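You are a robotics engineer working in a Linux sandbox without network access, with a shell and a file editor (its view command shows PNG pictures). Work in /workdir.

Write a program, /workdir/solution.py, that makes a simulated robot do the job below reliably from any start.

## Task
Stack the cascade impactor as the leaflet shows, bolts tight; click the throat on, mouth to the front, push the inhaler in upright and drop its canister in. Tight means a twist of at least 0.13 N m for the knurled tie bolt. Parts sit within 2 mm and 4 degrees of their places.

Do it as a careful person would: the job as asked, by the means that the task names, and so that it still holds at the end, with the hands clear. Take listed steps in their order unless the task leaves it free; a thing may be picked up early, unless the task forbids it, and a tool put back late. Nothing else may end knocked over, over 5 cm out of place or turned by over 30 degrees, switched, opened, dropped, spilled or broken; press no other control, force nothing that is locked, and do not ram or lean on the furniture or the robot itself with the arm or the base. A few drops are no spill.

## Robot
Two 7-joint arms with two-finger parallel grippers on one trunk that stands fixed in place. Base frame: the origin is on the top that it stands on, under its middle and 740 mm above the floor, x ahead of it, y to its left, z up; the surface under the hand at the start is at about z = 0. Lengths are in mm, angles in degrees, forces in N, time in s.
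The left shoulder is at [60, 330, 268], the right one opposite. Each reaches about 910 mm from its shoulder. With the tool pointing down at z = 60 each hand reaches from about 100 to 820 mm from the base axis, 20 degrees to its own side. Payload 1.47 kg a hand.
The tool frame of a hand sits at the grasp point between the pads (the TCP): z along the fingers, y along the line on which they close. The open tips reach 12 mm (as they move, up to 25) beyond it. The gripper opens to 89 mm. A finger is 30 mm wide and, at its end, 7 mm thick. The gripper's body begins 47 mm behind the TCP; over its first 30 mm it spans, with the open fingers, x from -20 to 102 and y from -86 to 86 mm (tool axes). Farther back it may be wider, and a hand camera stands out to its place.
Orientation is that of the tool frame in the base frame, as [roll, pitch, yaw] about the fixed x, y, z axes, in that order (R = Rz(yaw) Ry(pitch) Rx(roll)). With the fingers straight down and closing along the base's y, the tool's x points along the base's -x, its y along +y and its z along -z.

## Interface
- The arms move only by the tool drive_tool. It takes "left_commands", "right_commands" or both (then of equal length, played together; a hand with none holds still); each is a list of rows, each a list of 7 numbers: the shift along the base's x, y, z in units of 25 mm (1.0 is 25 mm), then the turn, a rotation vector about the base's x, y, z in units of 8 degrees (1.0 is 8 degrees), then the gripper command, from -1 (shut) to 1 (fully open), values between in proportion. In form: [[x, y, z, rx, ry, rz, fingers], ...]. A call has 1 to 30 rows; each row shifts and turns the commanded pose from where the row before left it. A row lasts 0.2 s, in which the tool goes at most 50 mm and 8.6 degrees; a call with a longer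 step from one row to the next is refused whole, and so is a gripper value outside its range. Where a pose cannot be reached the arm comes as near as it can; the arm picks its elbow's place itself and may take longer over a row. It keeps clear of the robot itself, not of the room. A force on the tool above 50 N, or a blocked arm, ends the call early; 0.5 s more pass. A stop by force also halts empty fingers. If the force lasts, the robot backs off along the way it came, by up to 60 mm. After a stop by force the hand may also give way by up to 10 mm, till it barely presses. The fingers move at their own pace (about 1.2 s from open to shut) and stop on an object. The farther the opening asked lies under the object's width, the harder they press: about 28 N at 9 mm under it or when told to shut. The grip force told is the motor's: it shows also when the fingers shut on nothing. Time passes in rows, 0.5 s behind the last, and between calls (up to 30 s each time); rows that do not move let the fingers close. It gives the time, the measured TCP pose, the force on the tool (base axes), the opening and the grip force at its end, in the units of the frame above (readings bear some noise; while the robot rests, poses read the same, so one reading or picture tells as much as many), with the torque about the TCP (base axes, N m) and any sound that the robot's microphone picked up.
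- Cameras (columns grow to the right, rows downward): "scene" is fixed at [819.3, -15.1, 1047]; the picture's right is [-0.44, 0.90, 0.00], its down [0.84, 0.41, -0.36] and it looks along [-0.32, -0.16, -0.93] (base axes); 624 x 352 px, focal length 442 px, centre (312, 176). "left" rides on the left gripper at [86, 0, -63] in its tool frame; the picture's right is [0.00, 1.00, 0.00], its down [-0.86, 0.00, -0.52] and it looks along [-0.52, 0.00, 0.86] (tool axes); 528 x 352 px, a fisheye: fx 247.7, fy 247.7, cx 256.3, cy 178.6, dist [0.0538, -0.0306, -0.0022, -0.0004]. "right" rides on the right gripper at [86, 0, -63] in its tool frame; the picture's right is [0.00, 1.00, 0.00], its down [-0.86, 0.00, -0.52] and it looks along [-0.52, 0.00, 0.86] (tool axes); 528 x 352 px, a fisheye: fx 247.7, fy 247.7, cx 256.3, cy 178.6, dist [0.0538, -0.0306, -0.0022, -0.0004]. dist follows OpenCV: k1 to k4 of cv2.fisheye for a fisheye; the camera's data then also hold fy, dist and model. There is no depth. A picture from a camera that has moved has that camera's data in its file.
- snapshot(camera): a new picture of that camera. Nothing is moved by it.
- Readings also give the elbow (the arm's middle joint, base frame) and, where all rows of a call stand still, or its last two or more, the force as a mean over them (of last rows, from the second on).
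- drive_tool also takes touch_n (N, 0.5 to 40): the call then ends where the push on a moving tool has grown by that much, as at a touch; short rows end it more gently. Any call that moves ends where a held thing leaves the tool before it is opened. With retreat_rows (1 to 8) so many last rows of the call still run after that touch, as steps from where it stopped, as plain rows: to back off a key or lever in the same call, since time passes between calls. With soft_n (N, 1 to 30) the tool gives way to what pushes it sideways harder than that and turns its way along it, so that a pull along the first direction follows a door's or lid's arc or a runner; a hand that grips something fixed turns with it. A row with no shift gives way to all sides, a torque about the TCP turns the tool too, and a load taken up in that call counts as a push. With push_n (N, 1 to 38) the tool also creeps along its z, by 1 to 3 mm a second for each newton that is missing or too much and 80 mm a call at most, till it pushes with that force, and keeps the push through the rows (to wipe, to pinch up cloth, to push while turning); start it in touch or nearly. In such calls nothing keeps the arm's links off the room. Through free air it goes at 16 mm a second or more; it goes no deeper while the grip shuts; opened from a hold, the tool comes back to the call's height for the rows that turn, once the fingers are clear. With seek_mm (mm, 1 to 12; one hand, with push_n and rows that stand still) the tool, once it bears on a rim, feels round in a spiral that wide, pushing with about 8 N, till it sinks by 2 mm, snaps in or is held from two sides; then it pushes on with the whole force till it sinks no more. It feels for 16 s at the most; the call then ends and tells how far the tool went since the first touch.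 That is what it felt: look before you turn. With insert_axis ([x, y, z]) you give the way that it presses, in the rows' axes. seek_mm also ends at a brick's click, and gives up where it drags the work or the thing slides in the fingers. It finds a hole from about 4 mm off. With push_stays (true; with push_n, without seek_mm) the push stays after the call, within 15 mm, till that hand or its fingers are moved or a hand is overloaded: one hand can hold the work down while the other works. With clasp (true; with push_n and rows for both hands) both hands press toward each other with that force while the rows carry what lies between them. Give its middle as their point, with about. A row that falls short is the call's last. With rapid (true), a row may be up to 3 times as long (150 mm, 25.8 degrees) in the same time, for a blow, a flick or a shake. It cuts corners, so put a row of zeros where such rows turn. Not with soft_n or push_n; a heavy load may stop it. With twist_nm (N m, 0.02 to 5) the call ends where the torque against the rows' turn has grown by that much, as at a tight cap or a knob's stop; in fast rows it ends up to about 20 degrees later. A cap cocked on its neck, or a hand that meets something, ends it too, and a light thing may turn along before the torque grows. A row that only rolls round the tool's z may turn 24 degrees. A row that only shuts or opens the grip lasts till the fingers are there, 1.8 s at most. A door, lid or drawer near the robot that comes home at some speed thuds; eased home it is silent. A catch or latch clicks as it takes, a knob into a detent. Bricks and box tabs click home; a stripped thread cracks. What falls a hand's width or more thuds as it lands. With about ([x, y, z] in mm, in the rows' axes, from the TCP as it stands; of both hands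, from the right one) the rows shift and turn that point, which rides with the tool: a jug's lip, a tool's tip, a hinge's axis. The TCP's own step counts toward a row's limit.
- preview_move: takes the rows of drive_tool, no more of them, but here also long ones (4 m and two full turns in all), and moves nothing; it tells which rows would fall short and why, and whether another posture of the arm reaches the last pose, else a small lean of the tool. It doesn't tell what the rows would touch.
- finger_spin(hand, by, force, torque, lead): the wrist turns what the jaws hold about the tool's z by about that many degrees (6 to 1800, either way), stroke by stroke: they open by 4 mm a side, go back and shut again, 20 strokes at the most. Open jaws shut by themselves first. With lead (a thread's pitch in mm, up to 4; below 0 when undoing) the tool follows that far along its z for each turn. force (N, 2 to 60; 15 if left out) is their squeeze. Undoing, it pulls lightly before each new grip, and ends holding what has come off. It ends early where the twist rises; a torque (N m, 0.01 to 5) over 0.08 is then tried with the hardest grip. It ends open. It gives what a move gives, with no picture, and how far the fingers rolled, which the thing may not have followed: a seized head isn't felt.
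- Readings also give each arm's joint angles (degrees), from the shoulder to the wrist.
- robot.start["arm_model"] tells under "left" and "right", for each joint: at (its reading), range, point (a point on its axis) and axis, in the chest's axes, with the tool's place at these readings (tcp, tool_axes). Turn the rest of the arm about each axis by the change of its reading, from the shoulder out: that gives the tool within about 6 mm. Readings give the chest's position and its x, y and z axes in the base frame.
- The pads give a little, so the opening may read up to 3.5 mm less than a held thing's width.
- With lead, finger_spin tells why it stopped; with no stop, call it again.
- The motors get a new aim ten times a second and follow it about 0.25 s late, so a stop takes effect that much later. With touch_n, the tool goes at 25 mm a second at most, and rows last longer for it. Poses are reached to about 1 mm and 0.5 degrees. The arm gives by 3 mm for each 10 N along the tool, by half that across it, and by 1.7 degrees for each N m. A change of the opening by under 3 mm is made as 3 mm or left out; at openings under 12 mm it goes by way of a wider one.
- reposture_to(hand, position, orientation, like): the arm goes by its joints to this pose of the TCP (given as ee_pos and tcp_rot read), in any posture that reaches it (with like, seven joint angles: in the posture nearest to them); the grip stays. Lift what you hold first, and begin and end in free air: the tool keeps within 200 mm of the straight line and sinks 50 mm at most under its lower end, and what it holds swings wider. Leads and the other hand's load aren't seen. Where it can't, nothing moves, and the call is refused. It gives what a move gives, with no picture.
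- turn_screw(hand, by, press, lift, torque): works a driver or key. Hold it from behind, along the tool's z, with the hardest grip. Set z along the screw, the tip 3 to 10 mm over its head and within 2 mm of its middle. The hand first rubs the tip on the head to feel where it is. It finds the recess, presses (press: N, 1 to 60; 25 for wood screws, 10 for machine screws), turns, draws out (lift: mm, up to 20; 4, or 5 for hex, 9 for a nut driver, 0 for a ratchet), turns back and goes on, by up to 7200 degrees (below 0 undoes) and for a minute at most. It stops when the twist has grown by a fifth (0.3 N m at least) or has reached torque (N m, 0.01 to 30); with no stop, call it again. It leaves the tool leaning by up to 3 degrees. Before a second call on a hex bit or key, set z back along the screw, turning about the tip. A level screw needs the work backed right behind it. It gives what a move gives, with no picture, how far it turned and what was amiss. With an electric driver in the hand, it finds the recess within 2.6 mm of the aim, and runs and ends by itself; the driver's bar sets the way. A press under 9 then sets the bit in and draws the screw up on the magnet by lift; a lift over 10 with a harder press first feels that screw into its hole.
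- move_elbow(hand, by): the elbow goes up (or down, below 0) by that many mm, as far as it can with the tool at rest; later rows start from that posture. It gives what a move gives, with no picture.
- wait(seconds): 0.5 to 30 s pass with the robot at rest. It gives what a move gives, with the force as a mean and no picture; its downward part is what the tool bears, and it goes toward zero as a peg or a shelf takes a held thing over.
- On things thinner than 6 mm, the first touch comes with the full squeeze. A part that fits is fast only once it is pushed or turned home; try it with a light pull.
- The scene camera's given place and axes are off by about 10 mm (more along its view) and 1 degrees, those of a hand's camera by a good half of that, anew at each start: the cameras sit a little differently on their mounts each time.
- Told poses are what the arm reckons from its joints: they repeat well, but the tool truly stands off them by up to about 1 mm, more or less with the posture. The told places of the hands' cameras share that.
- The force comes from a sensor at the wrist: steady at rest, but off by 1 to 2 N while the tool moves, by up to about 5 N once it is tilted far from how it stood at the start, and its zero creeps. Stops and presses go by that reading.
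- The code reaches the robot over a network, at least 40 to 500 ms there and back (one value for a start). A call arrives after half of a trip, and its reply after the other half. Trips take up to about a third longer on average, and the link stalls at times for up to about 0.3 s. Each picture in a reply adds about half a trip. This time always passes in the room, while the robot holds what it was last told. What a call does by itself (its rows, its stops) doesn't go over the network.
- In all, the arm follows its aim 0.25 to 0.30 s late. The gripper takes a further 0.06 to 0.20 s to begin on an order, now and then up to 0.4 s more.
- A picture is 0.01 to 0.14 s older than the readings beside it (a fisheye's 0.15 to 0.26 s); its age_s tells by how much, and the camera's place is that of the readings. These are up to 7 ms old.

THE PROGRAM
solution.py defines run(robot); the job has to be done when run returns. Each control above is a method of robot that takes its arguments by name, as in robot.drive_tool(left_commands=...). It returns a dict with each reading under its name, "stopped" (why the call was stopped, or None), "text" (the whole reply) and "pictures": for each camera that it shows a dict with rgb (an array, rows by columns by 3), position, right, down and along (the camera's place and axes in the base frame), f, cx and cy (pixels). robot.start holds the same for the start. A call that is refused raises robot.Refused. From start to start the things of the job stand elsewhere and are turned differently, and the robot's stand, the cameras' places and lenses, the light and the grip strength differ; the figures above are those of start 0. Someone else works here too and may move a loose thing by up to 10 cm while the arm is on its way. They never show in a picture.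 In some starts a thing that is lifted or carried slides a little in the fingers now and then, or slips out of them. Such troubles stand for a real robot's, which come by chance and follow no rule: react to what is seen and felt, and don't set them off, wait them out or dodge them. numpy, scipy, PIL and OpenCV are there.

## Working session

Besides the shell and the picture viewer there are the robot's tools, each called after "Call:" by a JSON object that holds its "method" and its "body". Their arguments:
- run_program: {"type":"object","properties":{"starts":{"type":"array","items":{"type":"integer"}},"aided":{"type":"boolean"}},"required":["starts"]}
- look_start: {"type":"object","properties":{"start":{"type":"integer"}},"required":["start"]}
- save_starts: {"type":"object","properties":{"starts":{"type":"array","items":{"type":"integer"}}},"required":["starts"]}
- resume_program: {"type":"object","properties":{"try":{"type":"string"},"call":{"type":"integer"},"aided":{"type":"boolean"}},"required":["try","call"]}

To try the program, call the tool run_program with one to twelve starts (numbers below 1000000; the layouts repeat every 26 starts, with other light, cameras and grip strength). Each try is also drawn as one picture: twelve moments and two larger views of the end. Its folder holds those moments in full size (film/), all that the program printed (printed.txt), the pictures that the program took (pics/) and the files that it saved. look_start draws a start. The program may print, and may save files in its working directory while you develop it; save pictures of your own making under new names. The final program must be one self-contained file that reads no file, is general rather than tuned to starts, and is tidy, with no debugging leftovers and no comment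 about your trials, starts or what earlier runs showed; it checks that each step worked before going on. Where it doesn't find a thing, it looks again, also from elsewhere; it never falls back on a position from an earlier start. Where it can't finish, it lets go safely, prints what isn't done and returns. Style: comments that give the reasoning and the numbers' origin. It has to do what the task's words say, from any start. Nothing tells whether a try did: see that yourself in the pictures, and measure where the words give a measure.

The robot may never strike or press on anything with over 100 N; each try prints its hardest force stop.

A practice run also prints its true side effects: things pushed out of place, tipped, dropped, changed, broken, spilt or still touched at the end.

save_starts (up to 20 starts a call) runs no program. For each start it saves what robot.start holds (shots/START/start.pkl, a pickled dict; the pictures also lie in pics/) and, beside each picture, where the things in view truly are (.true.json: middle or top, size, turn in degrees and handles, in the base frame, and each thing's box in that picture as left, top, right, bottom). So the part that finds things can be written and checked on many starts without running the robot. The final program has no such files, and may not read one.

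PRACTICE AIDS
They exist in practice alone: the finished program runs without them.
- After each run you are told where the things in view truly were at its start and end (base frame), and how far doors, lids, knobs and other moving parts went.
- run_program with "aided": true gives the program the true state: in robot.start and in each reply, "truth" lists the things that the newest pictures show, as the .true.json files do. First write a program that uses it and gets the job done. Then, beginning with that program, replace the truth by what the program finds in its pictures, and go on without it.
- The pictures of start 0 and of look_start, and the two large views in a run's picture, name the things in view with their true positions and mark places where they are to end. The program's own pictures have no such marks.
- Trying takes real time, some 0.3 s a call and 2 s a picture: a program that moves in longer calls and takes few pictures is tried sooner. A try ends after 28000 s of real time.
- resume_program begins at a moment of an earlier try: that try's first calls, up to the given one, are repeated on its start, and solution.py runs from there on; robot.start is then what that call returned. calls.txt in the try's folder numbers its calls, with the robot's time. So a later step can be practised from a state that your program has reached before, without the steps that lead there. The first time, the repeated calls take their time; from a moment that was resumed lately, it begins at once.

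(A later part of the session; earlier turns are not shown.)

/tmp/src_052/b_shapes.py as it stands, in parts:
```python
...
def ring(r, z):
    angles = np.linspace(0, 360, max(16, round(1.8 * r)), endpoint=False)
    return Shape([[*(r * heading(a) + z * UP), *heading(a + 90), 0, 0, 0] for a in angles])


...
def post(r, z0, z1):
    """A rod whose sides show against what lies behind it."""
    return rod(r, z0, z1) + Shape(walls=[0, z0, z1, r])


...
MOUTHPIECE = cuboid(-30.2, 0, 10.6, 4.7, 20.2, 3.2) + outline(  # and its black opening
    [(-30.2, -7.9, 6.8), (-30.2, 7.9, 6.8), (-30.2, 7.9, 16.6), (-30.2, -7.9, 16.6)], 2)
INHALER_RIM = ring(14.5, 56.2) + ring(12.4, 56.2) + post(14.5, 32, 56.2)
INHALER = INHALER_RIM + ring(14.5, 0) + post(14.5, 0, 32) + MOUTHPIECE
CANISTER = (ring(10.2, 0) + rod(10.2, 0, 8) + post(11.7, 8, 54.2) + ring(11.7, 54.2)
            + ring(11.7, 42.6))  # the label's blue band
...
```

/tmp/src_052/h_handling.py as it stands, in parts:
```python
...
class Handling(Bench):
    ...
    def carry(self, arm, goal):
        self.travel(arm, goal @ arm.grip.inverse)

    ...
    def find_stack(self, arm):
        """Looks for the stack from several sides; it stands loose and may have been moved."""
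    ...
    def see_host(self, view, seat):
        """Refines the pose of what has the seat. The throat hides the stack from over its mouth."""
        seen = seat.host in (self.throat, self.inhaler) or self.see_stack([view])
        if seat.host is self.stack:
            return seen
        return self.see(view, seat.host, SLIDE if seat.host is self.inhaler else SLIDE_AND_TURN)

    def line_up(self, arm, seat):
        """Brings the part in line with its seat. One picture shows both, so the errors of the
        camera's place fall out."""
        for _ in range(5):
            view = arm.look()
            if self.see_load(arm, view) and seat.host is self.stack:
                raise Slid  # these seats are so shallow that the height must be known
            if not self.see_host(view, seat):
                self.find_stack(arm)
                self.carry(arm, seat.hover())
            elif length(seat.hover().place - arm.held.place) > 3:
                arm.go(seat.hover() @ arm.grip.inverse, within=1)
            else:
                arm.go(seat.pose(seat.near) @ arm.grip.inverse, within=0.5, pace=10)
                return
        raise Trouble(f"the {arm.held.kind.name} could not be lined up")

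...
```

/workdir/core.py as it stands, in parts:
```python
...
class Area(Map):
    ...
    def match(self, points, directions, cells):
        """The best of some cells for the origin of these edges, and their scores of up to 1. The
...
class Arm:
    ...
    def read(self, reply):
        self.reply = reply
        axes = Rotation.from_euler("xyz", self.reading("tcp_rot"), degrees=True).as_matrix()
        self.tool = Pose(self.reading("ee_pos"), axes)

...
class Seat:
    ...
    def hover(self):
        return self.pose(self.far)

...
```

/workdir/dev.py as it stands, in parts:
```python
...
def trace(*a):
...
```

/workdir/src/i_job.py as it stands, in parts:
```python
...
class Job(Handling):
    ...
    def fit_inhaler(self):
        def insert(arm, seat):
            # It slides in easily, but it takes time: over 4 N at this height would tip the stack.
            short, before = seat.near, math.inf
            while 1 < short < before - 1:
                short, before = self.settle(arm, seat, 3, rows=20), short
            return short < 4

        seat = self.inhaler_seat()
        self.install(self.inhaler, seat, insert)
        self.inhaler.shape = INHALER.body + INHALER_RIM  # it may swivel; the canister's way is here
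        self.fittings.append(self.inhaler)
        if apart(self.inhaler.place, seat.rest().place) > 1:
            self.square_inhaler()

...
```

View /workdir/v/a.png

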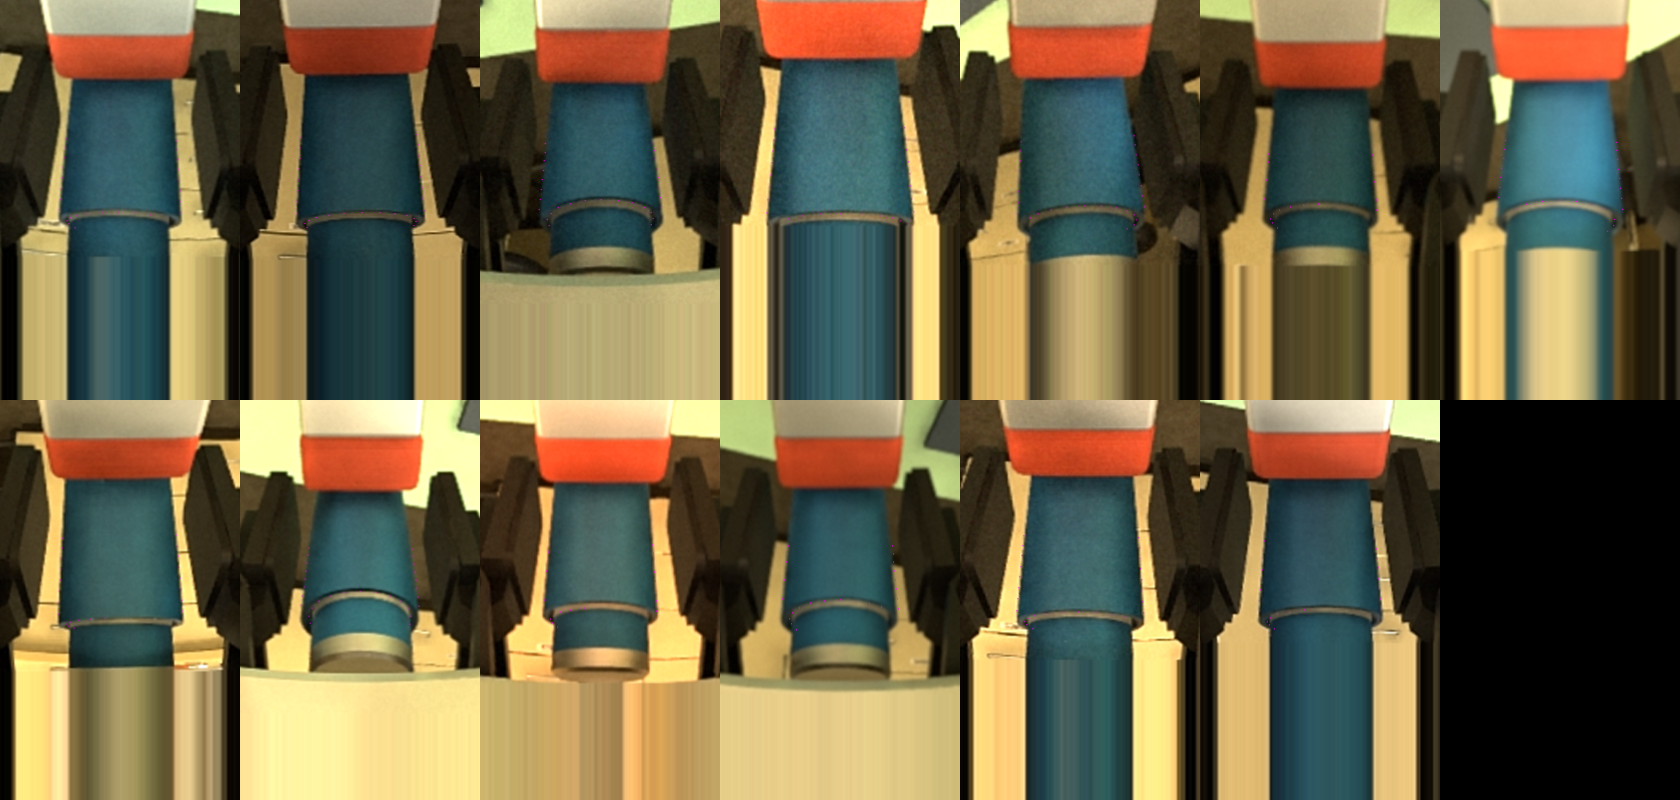

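```bash
cd /workdir; python3 - <<'E'
p='src/b_shapes.py'; s=open(p).read()
s=s.replace('''INHALER_RIM = ring(14.5, 56.2) + ring(12.4, 56.2) + post(14.5, 32, 56.2)
INHALER = INHALER_RIM + ring(14.5, 0) + post(14.5, 0, 32) + MOUTHPIECE
''','''INHALER_TUBE = post(14.5, 0, 56.2) + ring(12.4, 56.2)  # with its black opening
INHALER = INHALER_TUBE + ring(14.5, 56.2) + ring(14.5, 0) + MOUTHPIECE
''')
open(p,'w').write(s)
p='src/i_job.py'; s=open(p).read()
s=s.replace('''        self.inhaler.shape = INHALER.body + INHALER_RIM  # it may swivel; the canister's way is here
''','''        # Behind the canister, the rim's faint outer edge could be mistaken for the opening's.
        self.inhaler.shape = INHALER_TUBE + MOUTHPIECE.body
''')
open(p,'w').write(s)
p='src/h_handling.py'; s=open(p).read()
s=s.replace('''        camera's place fall out."""
        for _ in range(5):
''','''        camera's place fall out. If the seat shows poorly, the stack is found from other sides."""
        for go in range(6):
''').replace('''            if not self.see_host(view, seat):
                self.find_stack(arm)
                self.carry(arm, seat.hover())''','''            if not self.see_host(view, seat) and go < 2:
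                self.find_stack(arm)
                self.carry(arm, seat.hover())''')
open(p,'w').write(s)
E
./build.sh; cat > t65.py <<'E'
import glob,re,sys,collections
low=collections.defaultdict(list)
for d in sorted(sum((glob.glob(f'runs/{r}_start*') for r in sys.argv[1:]),[])):
    step=''; s=d.split('start')[1]
    for l in open(d+'/trace.txt'):
        m=re.match(r'\[(\d+) \d+\]\s+(.*)',l)
        if not m: continue
        n,t=m.groups()
        if t.startswith('STEP'): step=t[5:]
        m=re.match(r'see (.*?) (\[.*\]|None) (\S+) (\S+)$',t)
        if m:
            sh=[float(x) for x in m[2].strip('[]').split()] if m[2]!='None' else [0,0]
            sc=float(m[4]); dist=(sh[0]**2+sh[1]**2)**.5
            if sc<0.64 or dist>1.9: low[m[1].replace('purple ','').replace('blue ','').replace('green ','').replace('yellow ','').replace('orange ','').replace('red ','')].append(f'{s}:{n} {sc:.2f}/{dist:.1f}')
        m=re.match(r'stack \[.*\] \S+ (\S+)',t)
        if m and float(m[1])<0.62: low['stack'].append(f'{s}:{n} {m[1]}')
        m=re.match(r'located (.*?) \[.*\] \S+ (\S+) (\S+)',t)
        if m and float(m[3])<0.62: low['located'].append(f'{s}:{m[1]} {m[2]} {m[3]}')
for k,v in low.items(): print(k,len(v),'; '.join(v))
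E
python3 t65.py 046 052
```

```text
inhaler 56 216:696 0.37/2.1; 216:712 0.90/3.1; 216:731 0.76/2.6; 216:737 0.76/2.9; 216:743 0.76/2.6; 216:749 0.67/2.3; 216:754 0.71/2.3; 216:760 0.71/2.3; 216:779 0.81/2.3; 217:740 0.74/2.2; 217:762 0.85/2.4; 217:768 0.83/2.2; 217:785 0.89/2.3; 220:860 0.77/2.2; 221:834 0.89/2.3; 221:891 0.85/2.2; 223:797 0.40/2.9; 223:805 0.63/2.0; 223:829 0.85/2.3; 223:835 0.81/3.9; 223:852 0.79/3.2; 1056:911 0.79/3.2; 1056:935 1.00/3.0; 1056:941 0.97/2.7; 1056:947 0.92/2.7; 1056:965 0.94/2.7; 1058:703 0.58/2.7; 1058:726 0.71/3.2; 1058:732 0.68/3.2; 1058:738 0.75/3.0; 1058:743 0.71/2.6; 1058:749 0.63/2.6; 1058:767 0.78/2.2; 1059:775 0.75/2.1; 1059:799 0.80/2.6; 1059:803 0.73/2.8; 1059:822 0.78/2.7; 1059:828 0.80/2.5; 1059:848 0.80/2.8; 1059:854 0.70/2.7; 1059:860 0.80/2.7; 1060:843 0.78/3.0; 1060:861 0.91/2.8; 1060:867 0.83/2.6; 1060:873 0.88/2.5; 1060:879 0.81/2.5; 1060:899 0.83/2.3; 1061:698 0.67/2.5; 1061:725 0.79/2.6; 1061:731 0.90/2.3; 1061:748 0.77/2.5; 1062:837 0.43/3.4; 1062:845 0.44/3.1; 1062:853 0.42/2.9; 1062:861 0.53/2.9; 1062:863 0.47/0.8
stage 14 217:190 0.61/0.5; 217:252 0.75/2.1; 220:119 0.52/0.8; 220:124 0.46/0.8; 221:63 0.89/2.4; 221:107 0.84/2.0; 221:185 0.83/1.9; 1042:188 0.63/1.2; 1057:291 0.00/0.0; 1058:192 0.61/0.6; 1059:315 0.81/2.4; 1060:70 0.55/0.1; 1060:78 0.50/0.4; 1062:227 0.85/2.0
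cone 15 217:366 0.88/2.6; 220:378 0.70/2.5; 220:429 0.89/2.1; 220:463 0.82/2.3; 221:380 0.58/2.9; 221:426 0.88/2.2; 221:440 0.84/3.2; 222:372 0.67/2.3; 223:370 0.86/1.9; 1042:335 0.88/1.9; 1042:348 0.87/2.1; 1060:393 0.86/1.9; 1061:371 0.89/1.9; 1062:330 0.83/2.8; 1062:343 0.83/2.6
cup 10 220:287 0.95/1.9; 221:87 0.96/2.3; 221:127 0.95/2.0; 221:167 0.97/2.1; 223:117 0.96/2.3; 223:240 0.63/0.9; 223:278 0.53/0.2; 1042:271 0.93/2.3; 1056:188 0.42/2.2; 1061:124 0.00/0.0
bolt 3 220:393 0.83/2.1; 220:429 0.71/2.7; 222:372 0.44/1.9
throat 2 221:844 0.89/3.0; 1059:724 0.61/1.6
canister 3 221:874 0.95/2.0; 1042:792 0.86/3.0; 1056:920 0.95/2.0
filter 2 222:41 0.09/3.4; 223:40 0.00/0.0
stack 2 223:73 0.59; 1059:143 0.61
```

```bash
cd /workdir; for x in "220 112 135" "1060 62 100" "223 270 285" "1056 180 200" "1058 186 194" "222 38 52"; do set -- $x; r=$(ls -d runs/0[45][62]_start$1 | tail -1); echo "== $r"; awk -v a=$2 -v b=$3 '{n=substr($1,2)+0} n>=a && n<=b' $r/trace.txt | grep -v "elbow\|candidate" | cut -c1-150; done
```

```text
== runs/046_start220
[114 214]    gripped 53.00 27.00 [ 0.15  0.15 -0.16]
[115 214]    see blue stage [-0.09 -0.16  0.  ] 0.00 0.88
[119 221]    see blue stage [ 0.83  0.1  -0.  ] 0.00 0.52
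[119 221]    stack [512.49 -95.07] 17.55 0.80
[122 225]    stop stopped in row 3 (right hand): touch None 53.00
[124 226]    see blue stage [ 0.75  0.16 -0.  ] 0.00 0.46
[124 226]    SLID [-0.32  0.22  3.51] 0.85
[126 234]    stop stopped in row 8 (right hand): touch None 53.00
[126 234]    set down [0.59 0.67 1.55] [0.4 0.3 0.6] [-18.5  21.3   6.1 124.1  -3.   34.7   4.9]
[128 237] plan blue stage right toll 0 take 9 goal 0 total 9 lean 0 0 roll -3 50 53.50 [512.49 -95.07  38.  ] tilt 0 0
[130 239]    see blue stage [0.47 0.02 0.  ] 0.00 0.88
[132 240]    see blue stage [-0.1 -0.3  0. ] 0.00 0.81
== runs/052_start1060
[65 165]    gripped 53.10 22.90 [0.45 0.17 0.19]
[66 165]    see purple stage [-0.17  0.32  0.  ] 0.00 0.81
[70 174]    see purple stage [ 0.12  0.06 -0.  ] 0.00 0.55
[70 174]    stack [550.53 -69.5 ] 5.53 0.81
[75 181]    stop stopped in row 3 (right hand): touch None 53.10
[76 183]    settled [1.19 0.46 3.91] tool [1.05 0.3  0.19] [-0.08 -0.18  0.02] [-0.9 -0.6  5.3]
[78 186]    see purple stage [ 0.25 -0.29 -0.  ] 0.00 0.50
[78 186]    stack [550.57 -69.67] 5.32 0.76
[83 193]    stop stopped in row 3 (right hand): touch None 53.10
[84 195]    settled [0.92 0.59 4.01] tool [ 0.1  -0.04  0.09] [-0.13 -0.05 -0.09] [-0.2 -0.3  5.3]
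[88 205]    stop stopped in row 6 (right hand): touch None 53.10
[88 205]    set down [ 0.95 -0.02  4.  ] [0.2 0.4 0. ] [ 122.9  -15.4 -138.5  136.6  -16.4   38.9   12.2]
[90 208] plan purple stage right toll 1 take 10 goal 0 total 10 lean -6 -6 roll -0 37 53.50 [550.57 -69.67  20.  ] tilt 0 0
[92 210]    see purple stage [-0.55  0.31  0.  ] 0.00 0.87
[94 212]    see purple stage [ 0.21 -0.07  0.  ] 0.00 0.87
[98 218]    gripped 53.10 22.60 [-0.25  0.31 -0.01]
[99 218]    see purple stage [0.02 0.48 0.  ] 0.00 0.84
== runs/046_start223
[274 537]    gripped 36.00 27.80 [-0.45 -0.39 -0.2 ]
[275 537]    see cup [-0.76 -0.95  0.  ] 0.00 0.89
[278 544]    see cup [-0.19 -0.03 -0.  ] 0.00 0.53
[278 544]    stack [532.93 -75.03] 6.84 0.79
[283 552]    stop stopped in row 3 (left hand): touch None 36.00
[283 552]    felt [ 0.13 -0.06 -0.51] [ 0.1 -0.6  0.3]
== runs/052_start1056
[184 404]    gripped 35.50 28.50 [ 0.4  -0.07 -0.4 ]
[185 404]    see cup [-0.48 -0.21  0.  ] 0.00 0.96
[188 410]    see cup [ 1.82 -1.31  0.01] 0.00 0.42
[188 410]    SLID [-0.68  0.04  4.46] 0.80
[190 418]    stop stopped in row 9 (right hand): touch None 35.20
[190 418]    set down [-0.21 -0.46 -0.81] [ 0.  -0.7  0.7] [ 11.9  33.2 -14.7 104.9  11.2  42.8  21. ]
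[192 421] plan cup right toll 0 take 2 goal 0 total 2 lean 0 0 roll -28 -5 36 [ 542.77 -117.04   56.  ] tilt 0 0
[194 423]    see cup [ 0.5  -0.95  0.  ] 0.00 0.97
[196 425]    see cup [ 0.12 -0.28  0.  ] 0.00 0.97
[200 430]    gripped 35.20 27.60 [-0.34 -0.82  0.  ]
== runs/052_start1058
[188 315]    stack [ 507.86 -126.94] 5.16 0.72
[188 315]    see cup [ 0.09 -0.11  0.  ] 0.00 0.88
[188 315]    seated [ 0.06 -0.13 -0.  ]
[188 315] STEP stack the yellow stage
[188 315] plan yellow stage right toll 0 take 9 goal 0 total 9 lean 0 0 roll 6 -4 53.50 [ 507.86 -126.94   74.  ] tilt 0 0
[190 318]    see yellow stage [ 1.01 -0.15  0.  ] 0.00 0.69
[192 320]    see yellow stage [-0.59 -0.02  0.  ] 0.00 0.61
== runs/046_start222
[39 121]    see filter [ 0.49 -0.53  0.  ] 0.00 0.91
[41 123]    see filter [-3.38 -0.55  0.  ] 0.00 0.09
[41 123] search filter [613.89 175.7    0.  ]
[47 138]    board [0.32 5.21 0.  ] -0.03 0.79 0.62
```

```bash
cd /workdir; for d in runs/046_start2{16,17,18,20,21,23} runs/052_start*; do echo "${d#runs/}: $(sed -n '/STEP put the bolts in/,/STEP tighten/p' $d/trace.txt | grep -E "see cone|felt|search|SLID" | sed -E 's/^\[([0-9]+) [0-9]+\] +/\1:/; s/see cone \[ *([-0-9.]+) +([-0-9.]+) +[-0-9.]+ *\] ([-0-9.]+) ([0-9.]+)/c(\1,\2,\3)/; s/felt \[ *([-0-9.]+) +([-0-9.]+) +([-0-9.]+) *\].*/F(\3)/; s/search ([a-z]+).*/S-\1/' | tr '\n' ' ')"; done; sed -n '/STEP set the inhaler/,$p' runs/052_start1059/trace.txt | grep -E "pinched|seated|stop" | cut -c1-100
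```

```text
046_start216: 323:c(0.08,-0.19,-0.61) 329:F(0.49) 333:c(-0.15,0.77,-0.04) 346:c(0.18,-1.13,0.93) 352:F(0.21) 356:c(0.05,1.41,0.10) 
046_start217: 334:c(0.07,1.01,-0.73) 340:F(-0.35) 344:c(0.14,-1.56,1.26) 357:c(0.02,0.53,0.68) 362:F(0.06) 366:c(0.27,2.59,-1.38) 
046_start218: 323:c(0.19,0.43,-0.70) 329:F(-0.27) 333:c(-0.55,1.17,-0.69) 346:c(0.53,-0.06,0.39) 352:F(-0.39) 356:c(0.25,0.48,0.57) 
046_start220: 393:SLID [-0.63 -0.22  3.03] 0.91 393:c(0.02,-0.39,0.60) 396:c(-0.05,-0.36,0.03) 402:F(-0.35) 406:c(0.05,0.82,0.95) 420:c(-0.12,0.66,0.78) 426:F(5.11) 429:SLID [ 3.25 -0.16  1.39] 0.81 429:c(1.98,0.72,-2.24) 432:c(-0.,-1.01,-0.31) 438:c(-0.18,-0.1,0.54) 444:c(0.08,-0.05,-0.45) 446:c(0.02,0.7,0.03) 451:c(-0.12,-0.69,0.40) 453:c(0.05,1.06,-0.23) 459:F(1.04) 463:c(-0.26,2.32,1.17) 
046_start221: 417:c(0.23,0.22,0.07) 422:F(-0.08) 426:c(-0.29,-2.19,-0.29) 440:c(0.29,3.23,-0.62) 446:F(0.07) 450:c(0.33,0.41,0.06) 
046_start223: 347:c(0.29,-0.07,-1.32) 353:F(-0.06) 357:c(-0.31,-0.28,1.64) 370:c(0.44,1.86,-0.56) 376:F(-0.53) 380:c(0.14,0.22,-0.42) 
052_start1042: 326:c(0.,0.74,-0.34) 331:F(-0.04) 335:c(0.79,-1.78,0.36) 348:c(-0.12,2.08,0.07) 354:F(-0.04) 358:c(0.62,1.4,-0.82) 
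052_start1056: 419:S-bolt 448:S-bolt 476:c(0.14,1.41,2.82) 481:F(1.78) 485:c(-0.56,-1.56,-0.43) 498:c(-0.,0.49,-0.13) 504:c(0.1,-0.88,0.11) 508:F(1.01) 512:c(0.26,1.42,0.09) 
052_start1057: 362:c(0.18,-1.72,0.39) 368:F(-0.31) 372:c(0.61,-1.11,-0.07) 385:c(0.07,0.48,0.67) 391:c(0.05,-0.12,-0.43) 397:F(-0.68) 401:c(0.23,-0.46,-0.40) 
052_start1058: 334:c(-0.06,0.18,-0.04) 340:F(-0.44) 344:c(0.08,-1.35,0.24) 358:c(0.24,0.23,0.15) 364:F(-0.09) 368:c(0.15,1.64,-0.28) 
052_start1059: 350:c(0.15,0.04,-0.12) 355:F(0.12) 359:c(0.38,-0.6,0.29) 371:c(-0.17,0.42,-0.00) 376:F(0.26) 380:c(0.02,-0.69,0.18) 
052_start1060: 369:c(-0.04,0.6,-0.42) 375:F(0.36) 379:c(-0.1,-0.93,0.19) 393:c(0.52,1.84,0.63) 399:F(0.76) 403:c(-0.48,1.22,0.02) 
052_start1061: 339:c(0.18,-1.54,0.16) 345:F(0.29) 349:c(-0.05,-0.88,-0.75) 363:c(-0.19,0.83,0.77) 367:F(-0.02) 371:c(-0.01,1.94,-0.30) 
052_start1062: 320:c(-0.25,0.17,-0.81) 326:F(0.5) 330:c(2.53,1.15,-2.78) 343:c(0.47,-2.58,0.64) 349:F(0.22) 353:c(0.45,-1.13,0.28) 
[785 1479]    pinched 79.60 9.90 [-1.   0.1  2.8]
[793 1497]    seated [ 0.34  1.73 -0.6 ]
[799 1504]    seated [ 2.56  1.13 -0.6 ]
[803 1509]    seated [ 2.92  0.47 -0.6 ]
[814 1534]    pinched 79.60 10.10 [-0.2  0.8  3.4]
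[822 1551]    seated [ 2.82  0.66 -0.6 ]
[828 1558]    seated [ 2.68  0.23 -0.6 ]
[840 1581]    pinched 79.60 9.80 [ 2.6  1.8 -0.2]
[848 1599]    seated [ 2.89  0.62 -0.6 ]
[854 1605]    seated [ 2.84  0.76 -0.6 ]
[860 1612]    seated [ 2.88  0.13 -0.6 ]
```

```bash
cd /workdir && ls && wc -l src/* && cat build.sh
```

```text
build.sh
core.py
dev.py
dv.py
exp1.py
exp2.py
exp3.py
exp4.py
exp5.py
fitdev.py
harvest.py
lg.py
lib0.py
m1.py
m2.py
m3.py
m4.py
m5.py
main.py
pics
pv.py
replay.py
rp.py
runs
shots
solution.py
src
st.py
start0
t1.py
t10.py
t11.py
t12.py
t13.py
t14.py
t15.py
t16.py
t17.py
t18.py
t19.py
t2.py
t20.py
t21.py
t22.py
t23.py
t24.py
t25.py
t26.py
t27.py
t28.py
t29.py
t3.py
t30.py
t31.py
t32.py
t33.py
t34.py
t35.py
t36.py
t37.py
t38.py
t39.py
t4.py
t40.py
t41.py
t42.py
t43.py
t44.py
t45.py
t46.py
t47.py
t48.py
t49.py
t5.py
t50.py
t51.py
t52.py
t53.py
t54.py
t55.py
t56.py
t57.py
t58.py
t59.py
t6.py
t60.py
t61.py
t62.py
t63.py
t64.py
t65.py
t7.py
t8.py
t9.py
tr.sh
v
v1.pkl
v2.pkl
v3.pkl
v5.pkl
vt.py
xb.sh
   168 src/a_geometry.py
   253 src/b_shapes.py
   153 src/c_view.py
   211 src/d_find.py
   171 src/e_arm.py
   176 src/f_parts.py
   274 src/g_bench.py
   318 src/h_handling.py
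   347 src/i_job.py
  2071 total
#!/bin/bash
# build.sh [RUN N]: core.py (with dev lines), solution.py (dev harness, resuming at the step that begins at call N); build.sh final: the clean program
cd /workdir; cat src/[a-y]_*.py > core.py
if [ "$1" = final ]; then grep -v '#DEV' core.py > solution.py; else cat core.py dev.py > solution.py; [ -n "$1" ] && sed -i "s|^RESUME = None|RESUME = ('/workdir/runs/$1', $2)|" solution.py; fi; true
```

```bash
cd /workdir && cat src/a_geometry.py src/b_shapes.py
```

```text
import colorsys
import contextlib
import functools
import itertools
import math
import time
from typing import NamedTuple

import cv2
import numpy as np
from scipy.ndimage import maximum_filter1d
from scipy.spatial.transform import Rotation

UP = np.array([0.0, 0.0, 1.0])


class Trouble(Exception):
    """A step did not work, and trying again has not helped."""


class Lost(Exception):
    """The part has left the fingers."""


class Slid(Exception):
    """How the part lies in the fingers is no longer known well enough."""


# ---------------------------------------------------------------------------
# Geometry (mm and degrees, in the base frame unless said otherwise)
# ---------------------------------------------------------------------------

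def turn(vector):
    """The rotation matrix of a rotation vector."""
    return Rotation.from_rotvec(np.radians(vector)).as_matrix()


def turn_between(before, after):
    """The rotation vector that takes one orientation to another."""
    return np.degrees(Rotation.from_matrix(after @ before.T).as_rotvec())


def tipping(before, after):
    """The rotation matrix that takes one direction to another by the shortest way."""
    return Rotation.align_vectors([after], [before])[0].as_matrix()


def heading(yaw):
    return np.array([math.cos(math.radians(yaw)), math.sin(math.radians(yaw)), 0.0])


def bearing(vector):
    return math.degrees(math.atan2(vector[1], vector[0]))


def wrap(angle, period=360):
    return (angle + period / 2) % period - period / 2


def length(vector):
    return float(np.linalg.norm(vector))


def apart(a, b):
    """The distance of two places as seen from above."""
    return math.hypot(a[0] - b[0], a[1] - b[1])


def at_height(place, z):
    return np.array([place[0], place[1], z], float)


def lattice(box, spacing):
    """Points spread through a box that is given by its three spans."""
    lines = [np.linspace(a, b, 1 + math.ceil(abs(b - a) / spacing)) for a, b in box]
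    return np.stack(np.meshgrid(*lines), -1).reshape(-1, 3)


class Pose:
    def __init__(self, place, axes):
        self.place, self.axes = np.array(place, float), np.array(axes, float)

    @property
    def yaw(self):
        return bearing(self.axes[:, 1]) - 90

    @property
    def tilt(self):
        return math.degrees(math.acos(np.clip(self.axes[2, 2], -1, 1)))

    def point(self, own):
        """Points of this pose's own frame, in the base frame."""
        return self.place + np.asarray(own, float) @ self.axes.T

    def own(self, point):
        return (point - self.place) @ self.axes

    def shifted(self, way):
        return Pose(self.place + way, self.axes)

    def __matmul__(self, inner):
        """A pose that is given in this one's frame, in the base frame."""
        return Pose(self.point(inner.place), self.axes @ inner.axes)

    @property
    def inverse(self):
        return Pose(self.own(np.zeros(3)), self.axes.T)

    def put(self, pose):
        self.place, self.axes = pose.place.copy(), pose.axes.copy()


def gap(a, b):
    """How far two poses are apart; a degree counts for what it is 45 mm away, 0.8 mm."""
    return max(length(a.place - b.place), 0.8 * length(turn_between(a.axes, b.axes)))


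def upright(place, yaw=0.0):
    return Pose(place, turn(yaw * UP))


# ---------------------------------------------------------------------------
# The gripper
# ---------------------------------------------------------------------------

FULL_OPENING = 88.8
# The camera's side of the hand stands out, so it leans much farther the other way.
LEAST_LEAN, MOST_LEAN = -40, 70


def attitude(yaw, lean=0.0):
    """The tool's orientation. At yaw 0 the fingers close along y and the camera rides on the
    -x side. A lean tips the wrist away from the camera's side, about the closing line."""
    return turn(yaw * UP) @ turn([0, lean, 0]) @ np.diag([-1.0, 1.0, -1.0])


def lean_of(axes):
    return math.degrees(math.atan2(axes[2, 0], -axes[2, 2]))


def tip_reach(opening):
    """How far the fingertips stand beyond the TCP: the fingers swing on an arc (measured)."""
    return float(np.interp(opening, [0, 10, 20, 28, 36, 54, 70, 89],
                           [24.4, 25.0, 25.2, 25.1, 24.4, 22.1, 18.7, 12.3]))


def finger_boxes(opening):
    """The blade, rib, knuckle and link of each finger, as spans along the tool's axes."""
    tip, inner = tip_reach(opening), opening / 2
    boxes = []
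    for side in (-1, 1):
        boxes += [((-15, 15), (side * inner, side * (inner + 8)), (tip - 40, tip + 1)),
                  ((-9, 9), (side * inner, side * (inner + 16)), (tip - 40, tip - 8)),
                  ((-17, 17), (side * inner, side * (inner + 22)), (-50, tip - 31)),
                  ((-17, 17), (side * inner, side * 78), (-77, tip - 52))]
    return boxes


@functools.cache
def hand_hull(opening):
    """Points that fill the hand, in the tool's frame. Its back was measured in pictures and by
    touch."""
    front = [((-20, 20), (-60, 60), (-77, -47)), ((20, 102), (-20, 20), (-90, -47))]  # and camera
    back = [((-60, 60), (-60, 60), (-150, -76)), ((-60, 60), (-70, 70), (-210, -150))]
    wrist = ((-95, 95), (-95, 95), (-290, -210))
    return np.vstack([lattice(box, 10) for box in finger_boxes(opening)] + [lattice(wrist, 32)]
                     + [lattice(box, 15) for box in front] + [lattice(box, 22) for box in back])


# ---------------------------------------------------------------------------
# Shapes: the edges that a camera sees of a thing, and the solids that hide edges
# ---------------------------------------------------------------------------

class Shape:
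    """In the thing's own frame: z up from its foot, x to its front."""

    def __init__(self, edges=(), walls=(), rods=(), blocks=()):
        self.edges = np.reshape(edges, (-1, 9))    # a point on an edge, its direction, its rounding
        self.walls = np.reshape(walls, (-1, 4))    # y, z0, z1, r: outlines of upright cylinders
        self.rods = np.reshape(rods, (-1, 5))      # y, z0, z1, r0, r1: frustums, hollow if r < 0
        self.blocks = np.reshape(blocks, (-1, 6))  # x0, x1, y0, y1, z0, z1: solid boxes

    def __add__(self, other):
        return Shape(np.vstack([self.edges, other.edges]), np.vstack([self.walls, other.walls]),
                     np.vstack([self.rods, other.rods]), np.vstack([self.blocks, other.blocks]))

    def moved(self, y=0.0, z=0.0):
        return Shape(self.edges + [0, y, z, *np.zeros(6)], self.walls + [y, z, z, 0],
                     self.rods + [y, z, z, 0, 0], self.blocks + [0, 0, y, y, z, z])

    def on_both_sides(self, y):
        return self.moved(y) + self.moved(-y)

    def hides(self, points, eye):
        """Which points have one of the solids between them and the eye."""
        rays = eye - points
        rays /= np.linalg.norm(rays, axis=1, keepdims=True)
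        steps = np.r_[0.4, 1:12, 12:150:2.5]
        x, y, z = (points[:, None] + rays[:, None] * steps[:, None]).T
        inside = np.zeros(x.shape, bool)
        skin = 0.25  # an edge is not hidden by the solid that it lies on
        for middle, z0, z1, r0, r1 in self.rods:
            radius = r0 + (r1 - r0) * (z - z0) / (z1 - z0) - skin
            within = (z > z0) & (z < z1 - skin) & (x * x + (y - middle) ** 2 < radius ** 2)
            inside = inside | within if r0 > 0 else inside & ~within
        for x0, x1, y0, y1, z0, z1 in self.blocks:
            inside |= ((x > x0 + skin) & (x < x1 - skin) & (y > y0 + skin) & (y < y1 - skin)
                       & (z > z0) & (z < z1 - skin))
        return inside.any(axis=0)

    @property
    def top(self):
        return max([*self.rods[:, 2], *self.blocks[:, 5]])

    @property
    def body(self):
        return Shape(rods=self.rods, blocks=self.blocks)

    def solids(self):
        """The corners of each solid."""
        circle = np.array([heading(angle) for angle in range(0, 360, 15)])
        return ([np.vstack([r0 * circle + [0, y, z0], r1 * circle + [0, y, z1]])
                 for y, z0, z1, r0, r1 in self.rods]
                + [np.array([*itertools.product(*box.reshape(3, 2))]) for box in self.blocks])

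    def corners(self):
        return np.vstack(self.solids)

    def middle(self):
        return (self.corners.min(axis=0) + self.corners.max(axis=0)) / 2

    @property
    def radius(self):
        return np.linalg.norm(self.corners - self.middle, axis=1).max()

    def all_edges(self, eye):
        """The points, directions and roundings of its edges and of its walls' outlines."""
        edges = [self.edges]
        for y, z0, z1, r in self.walls:
            way = eye - [0, y, 0]
            spread = math.degrees(math.acos(r / max(r, apart(way, (0, 0)))))
            for side in (-spread, spread):
                foot = [0, y, 0] + r * heading(bearing(way) + side)
                edges.append(line(foot + z0 * UP, foot + z1 * UP).edges)
        return np.hsplit(np.vstack(edges), 3)

    def seen_from(self, eye):
        """The points and directions of the edges that are in plain sight from there."""
        points, directions, roundings = self.all_edges(eye)
        # A rounded edge shows only as an outline, where the line of sight grazes it.
        radii = np.linalg.norm(roundings, axis=1) / math.sqrt(2)
        across = np.cross(directions, eye - points)
        across /= np.linalg.norm(across, axis=1, keepdims=True)
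        bulges = np.sum(across * roundings, axis=1)
        shown = (np.abs(bulges) >= 0.9 * radii) & ~self.hides(points, eye)
        points = points - roundings + across * np.copysign(radii, bulges)[:, None]
        return points[shown], directions[shown]


def line(start, end, spacing=3.0):
    start, way = np.array(start, float), np.subtract(end, start)
    shares = np.linspace(0.1, 0.9, max(3, round(length(way) / spacing)))
    return Shape([[*(start + share * way), *(way / length(way)), 0, 0, 0] for share in shares])


def outline(corners, spacing=3.0):
    return sum((line(a, b, spacing) for a, b in zip(corners, corners[1:] + corners[:1])), Shape())


def ring(r, z):
    angles = np.linspace(0, 360, max(16, round(1.8 * r)), endpoint=False)
    return Shape([[*(r * heading(a) + z * UP), *heading(a + 90), 0, 0, 0] for a in angles])


def rod(r, z0, z1, top_r=None):
    return Shape(rods=[0, z0, z1, r, top_r or r])


def post(r, z0, z1):
    """A rod whose sides show against what lies behind it."""
    return rod(r, z0, z1) + Shape(walls=[0, z0, z1, r])


def hollow(r, z0, z1):
    return rod(-r, z0, z1)


def rectangle(x0, x1, half, z, spacing=3.0):
    return outline([(x0, -half, z), (x1, -half, z), (x1, half, z), (x0, half, z)], spacing)


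def block(x0, x1, half, z0, z1):
    return Shape(blocks=[x0, x1, -half, half, z0, z1])


def cuboid(x0, x1, half, z0, z1, radius):
    """A box with rounded edges. A rounding leads from the middle of the curve to the corner."""
    uprights = (line((x, y, z0), (x, y, z1), 2) for x in (x0, x1) for y in (-half, half))
    shape = sum(uprights, block(x0, x1, half, z0, z1) + rectangle(x0, x1, half, z0, 2)
                + rectangle(x0, x1, half, z1, 2))
    points, directions, roundings = np.hsplit(shape.edges, 3)
    roundings += radius * np.sign(points - [(x0 + x1) / 2, 0, (z0 + z1) / 2]) * (directions == 0)
    return shape


def slab(depth, width, top, spacing):
    """A dark plate lying on the table."""
    sides = (-depth / 2, depth / 2, width / 2)
    return block(*sides, -1, top) + rectangle(*sides, top, spacing) + rectangle(*sides, 0, spacing)


# The sizes below were measured on the parts, in calibrated close views and with the gripper.
BOARD_TOP = 8.0
POST_Y = 43.0      # the two posts of the base, and the cone's ears over them
FIRST_LEVEL = 20.0  # the ring on the base, where the stack begins
STAGE_RISE = 18.0  # what each stage adds to the stack

BOARD = slab(248, 253, BOARD_TOP, 10)  # one is 248 mm wide, the other 258
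BASE = (slab(90, 130, 14, 5) + rectangle(30.3, 42.8, 25.5, 14)  # the plate and its yellow label
        + ring(27.2, 19.6) + rod(27, 0, FIRST_LEVEL)
        + (ring(8, 52) + post(8, 14, 52)).on_both_sides(POST_Y))
FILTER = ring(16.9, 11.2) + ring(18, 0) + post(18, 0, 11)
CUP = ring(18.4, 12) + ring(18, 0) + post(18, 0, 12) + hollow(16.7, 8.6, 12) + ring(16.7, 8.6)
STAGE = (ring(27.1, 3.3) + ring(27.1, 17.8) + post(27, 0, 18)  # the coloured band
         + ring(22.8, 18) + ring(22.8, 21.3) + rod(22.8, 0, 21.3)  # the spigot
         + ring(27.2, 0) + ring(24.8, 0) + hollow(24.8, 0, 15.7) + ring(24.8, 15.4))  # underneath
EARS = sum((line((x, y * 26, z), (x, y * 50, z)) for x in (-11.5, 11.5) for y in (-1, 1)
            for z in (6, 14)), block(-11.5, 11.5, 54.6, 6, 14))
CONE = (ring(27.2, 0) + ring(27.2, 14) + rod(27, 0, 14) + rod(27, 13.7, 22.5, 15)
        + ring(15, 22.5) + post(15, 22.5, 36.4) + ring(15, 36.4) + ring(11.2, 36.4)  # the neck
        + EARS + line((-7, 0, 14), (7, 0, 14)).on_both_sides(54.6)
        + (ring(4.5, 14) + ring(3.2, 6)).on_both_sides(POST_Y) + ring(23, 0))
BOLT_HEAD = ring(10.6, 120.2) + ring(10.6, 106) + post(10.6, 106, 120.2)
BOLT = BOLT_HEAD + ring(2.7, 0) + post(2.7, 0, 100)
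SLEEVE = ring(7.3, 57) + post(7.3, 0, 57)  # what a bolt stands in on its board
THROAT = (cuboid(-14.9, 17.3, 15, 17, 52.2, 1.7) + ring(9, 4) + post(9, 4, 17)
          + cuboid(17.3, 36.1, 16.2, 21.9, 49.8, 3.8))  # the mouth
SOCKET = rod(13.5, 0, 17)  # what the throat stands in on its board
MOUTHPIECE = cuboid(-30.2, 0, 10.6, 4.7, 20.2, 3.2) + outline(  # and its black opening
    [(-30.2, -7.9, 6.8), (-30.2, 7.9, 6.8), (-30.2, 7.9, 16.6), (-30.2, -7.9, 16.6)], 2)
INHALER_TUBE = post(14.5, 0, 56.2) + ring(12.4, 56.2)  # with its black opening
INHALER = INHALER_TUBE + ring(14.5, 56.2) + ring(14.5, 0) + MOUTHPIECE
CANISTER = (ring(10.2, 0) + rod(10.2, 0, 8) + post(11.7, 8, 54.2) + ring(11.7, 54.2)
            + ring(11.7, 42.6))  # the label's blue band
LEAFLET_HALF, LEANING = 212, turn([0, -30, 0])  # it leans back from its foot
LEAFLET = sum((block(-200, -step, LEAFLET_HALF, 0, 1.73 * (step + 14))
               for step in range(0, 154, 14)), Shape())
TRUNK = rod(56, 0, 40) + rod(45, 0, 130)  # the robot's own
MAST_RADIUS = 22  # the bar that rises from it, too high to pass over


class Thing(Pose):
    """A shape at a pose."""

    def __init__(self, shape, pose):
        super().__init__(pose.place, pose.axes)
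        self.shape = shape

    @property
    def middle(self):
        return self.point(self.shape.middle)

    @property
    def corners(self):
        return self.point(self.shape.corners)

    @property
    def top(self):
        return self.corners[:, 2].max()

    def edges_for(self, view, screens=()):
        """The points and directions of the edges that this view should show."""
        points, directions = self.shape.seen_from(self.own(view.eye))
        points, directions = self.point(points), directions @ self.axes.T
        shown = view.shows(points)
        for screen in screens:
            shown[shown] = ~screen.shape.hides(screen.own(points[shown]), screen.own(view.eye))
        return points[shown], directions[shown]


class Relief:
    """How high some things stand over each square millimetre round the robot."""

    HALF = 1200

    def __init__(self, things):
        solids = [thing.point(corners) for thing in things for corners in thing.shape.solids]
        self.outlines = sorted(((corners[:, 2].max(), cv2.convexHull(self.cells(corners)))
                                for corners in solids), key=lambda outline: outline[0])
        self.maps = {}

    def cells(self, points):
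        return np.int32(points[..., :2] + self.HALF + 0.5)

    def heights(self, points, margin=0):
        """The greatest height within that margin of each point."""
        if margin not in self.maps:
            self.maps[margin] = np.zeros((2 * self.HALF, 2 * self.HALF), np.float32)
            for top, corners in self.outlines:
                cv2.fillConvexPoly(self.maps[margin], corners, top)
                cv2.polylines(self.maps[margin], [corners], True, top, 2 * margin + 1)
        cells = self.cells(points)
        return self.maps[margin][cells[..., 1], cells[..., 0]]

    def headroom(self, points, margin=0):
        """How far the points could come straight down."""
        return float(np.min(points[:, 2] - self.heights(points, margin)))

    def crowding(self, points):
        """A cost for points that come down close by things, and a great one for each that hits."""
        cost = 0
        for margin, toll in ((7, 2), (5, 7), (3, 16), (1, 39)):
            points = points[points[:, 2] < self.heights(points, margin) + 1]
            if not len(points):
                return cost
            cost += toll
        return cost + 150 * np.sum(points[:, 2] < self.heights(points) + 1)
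```

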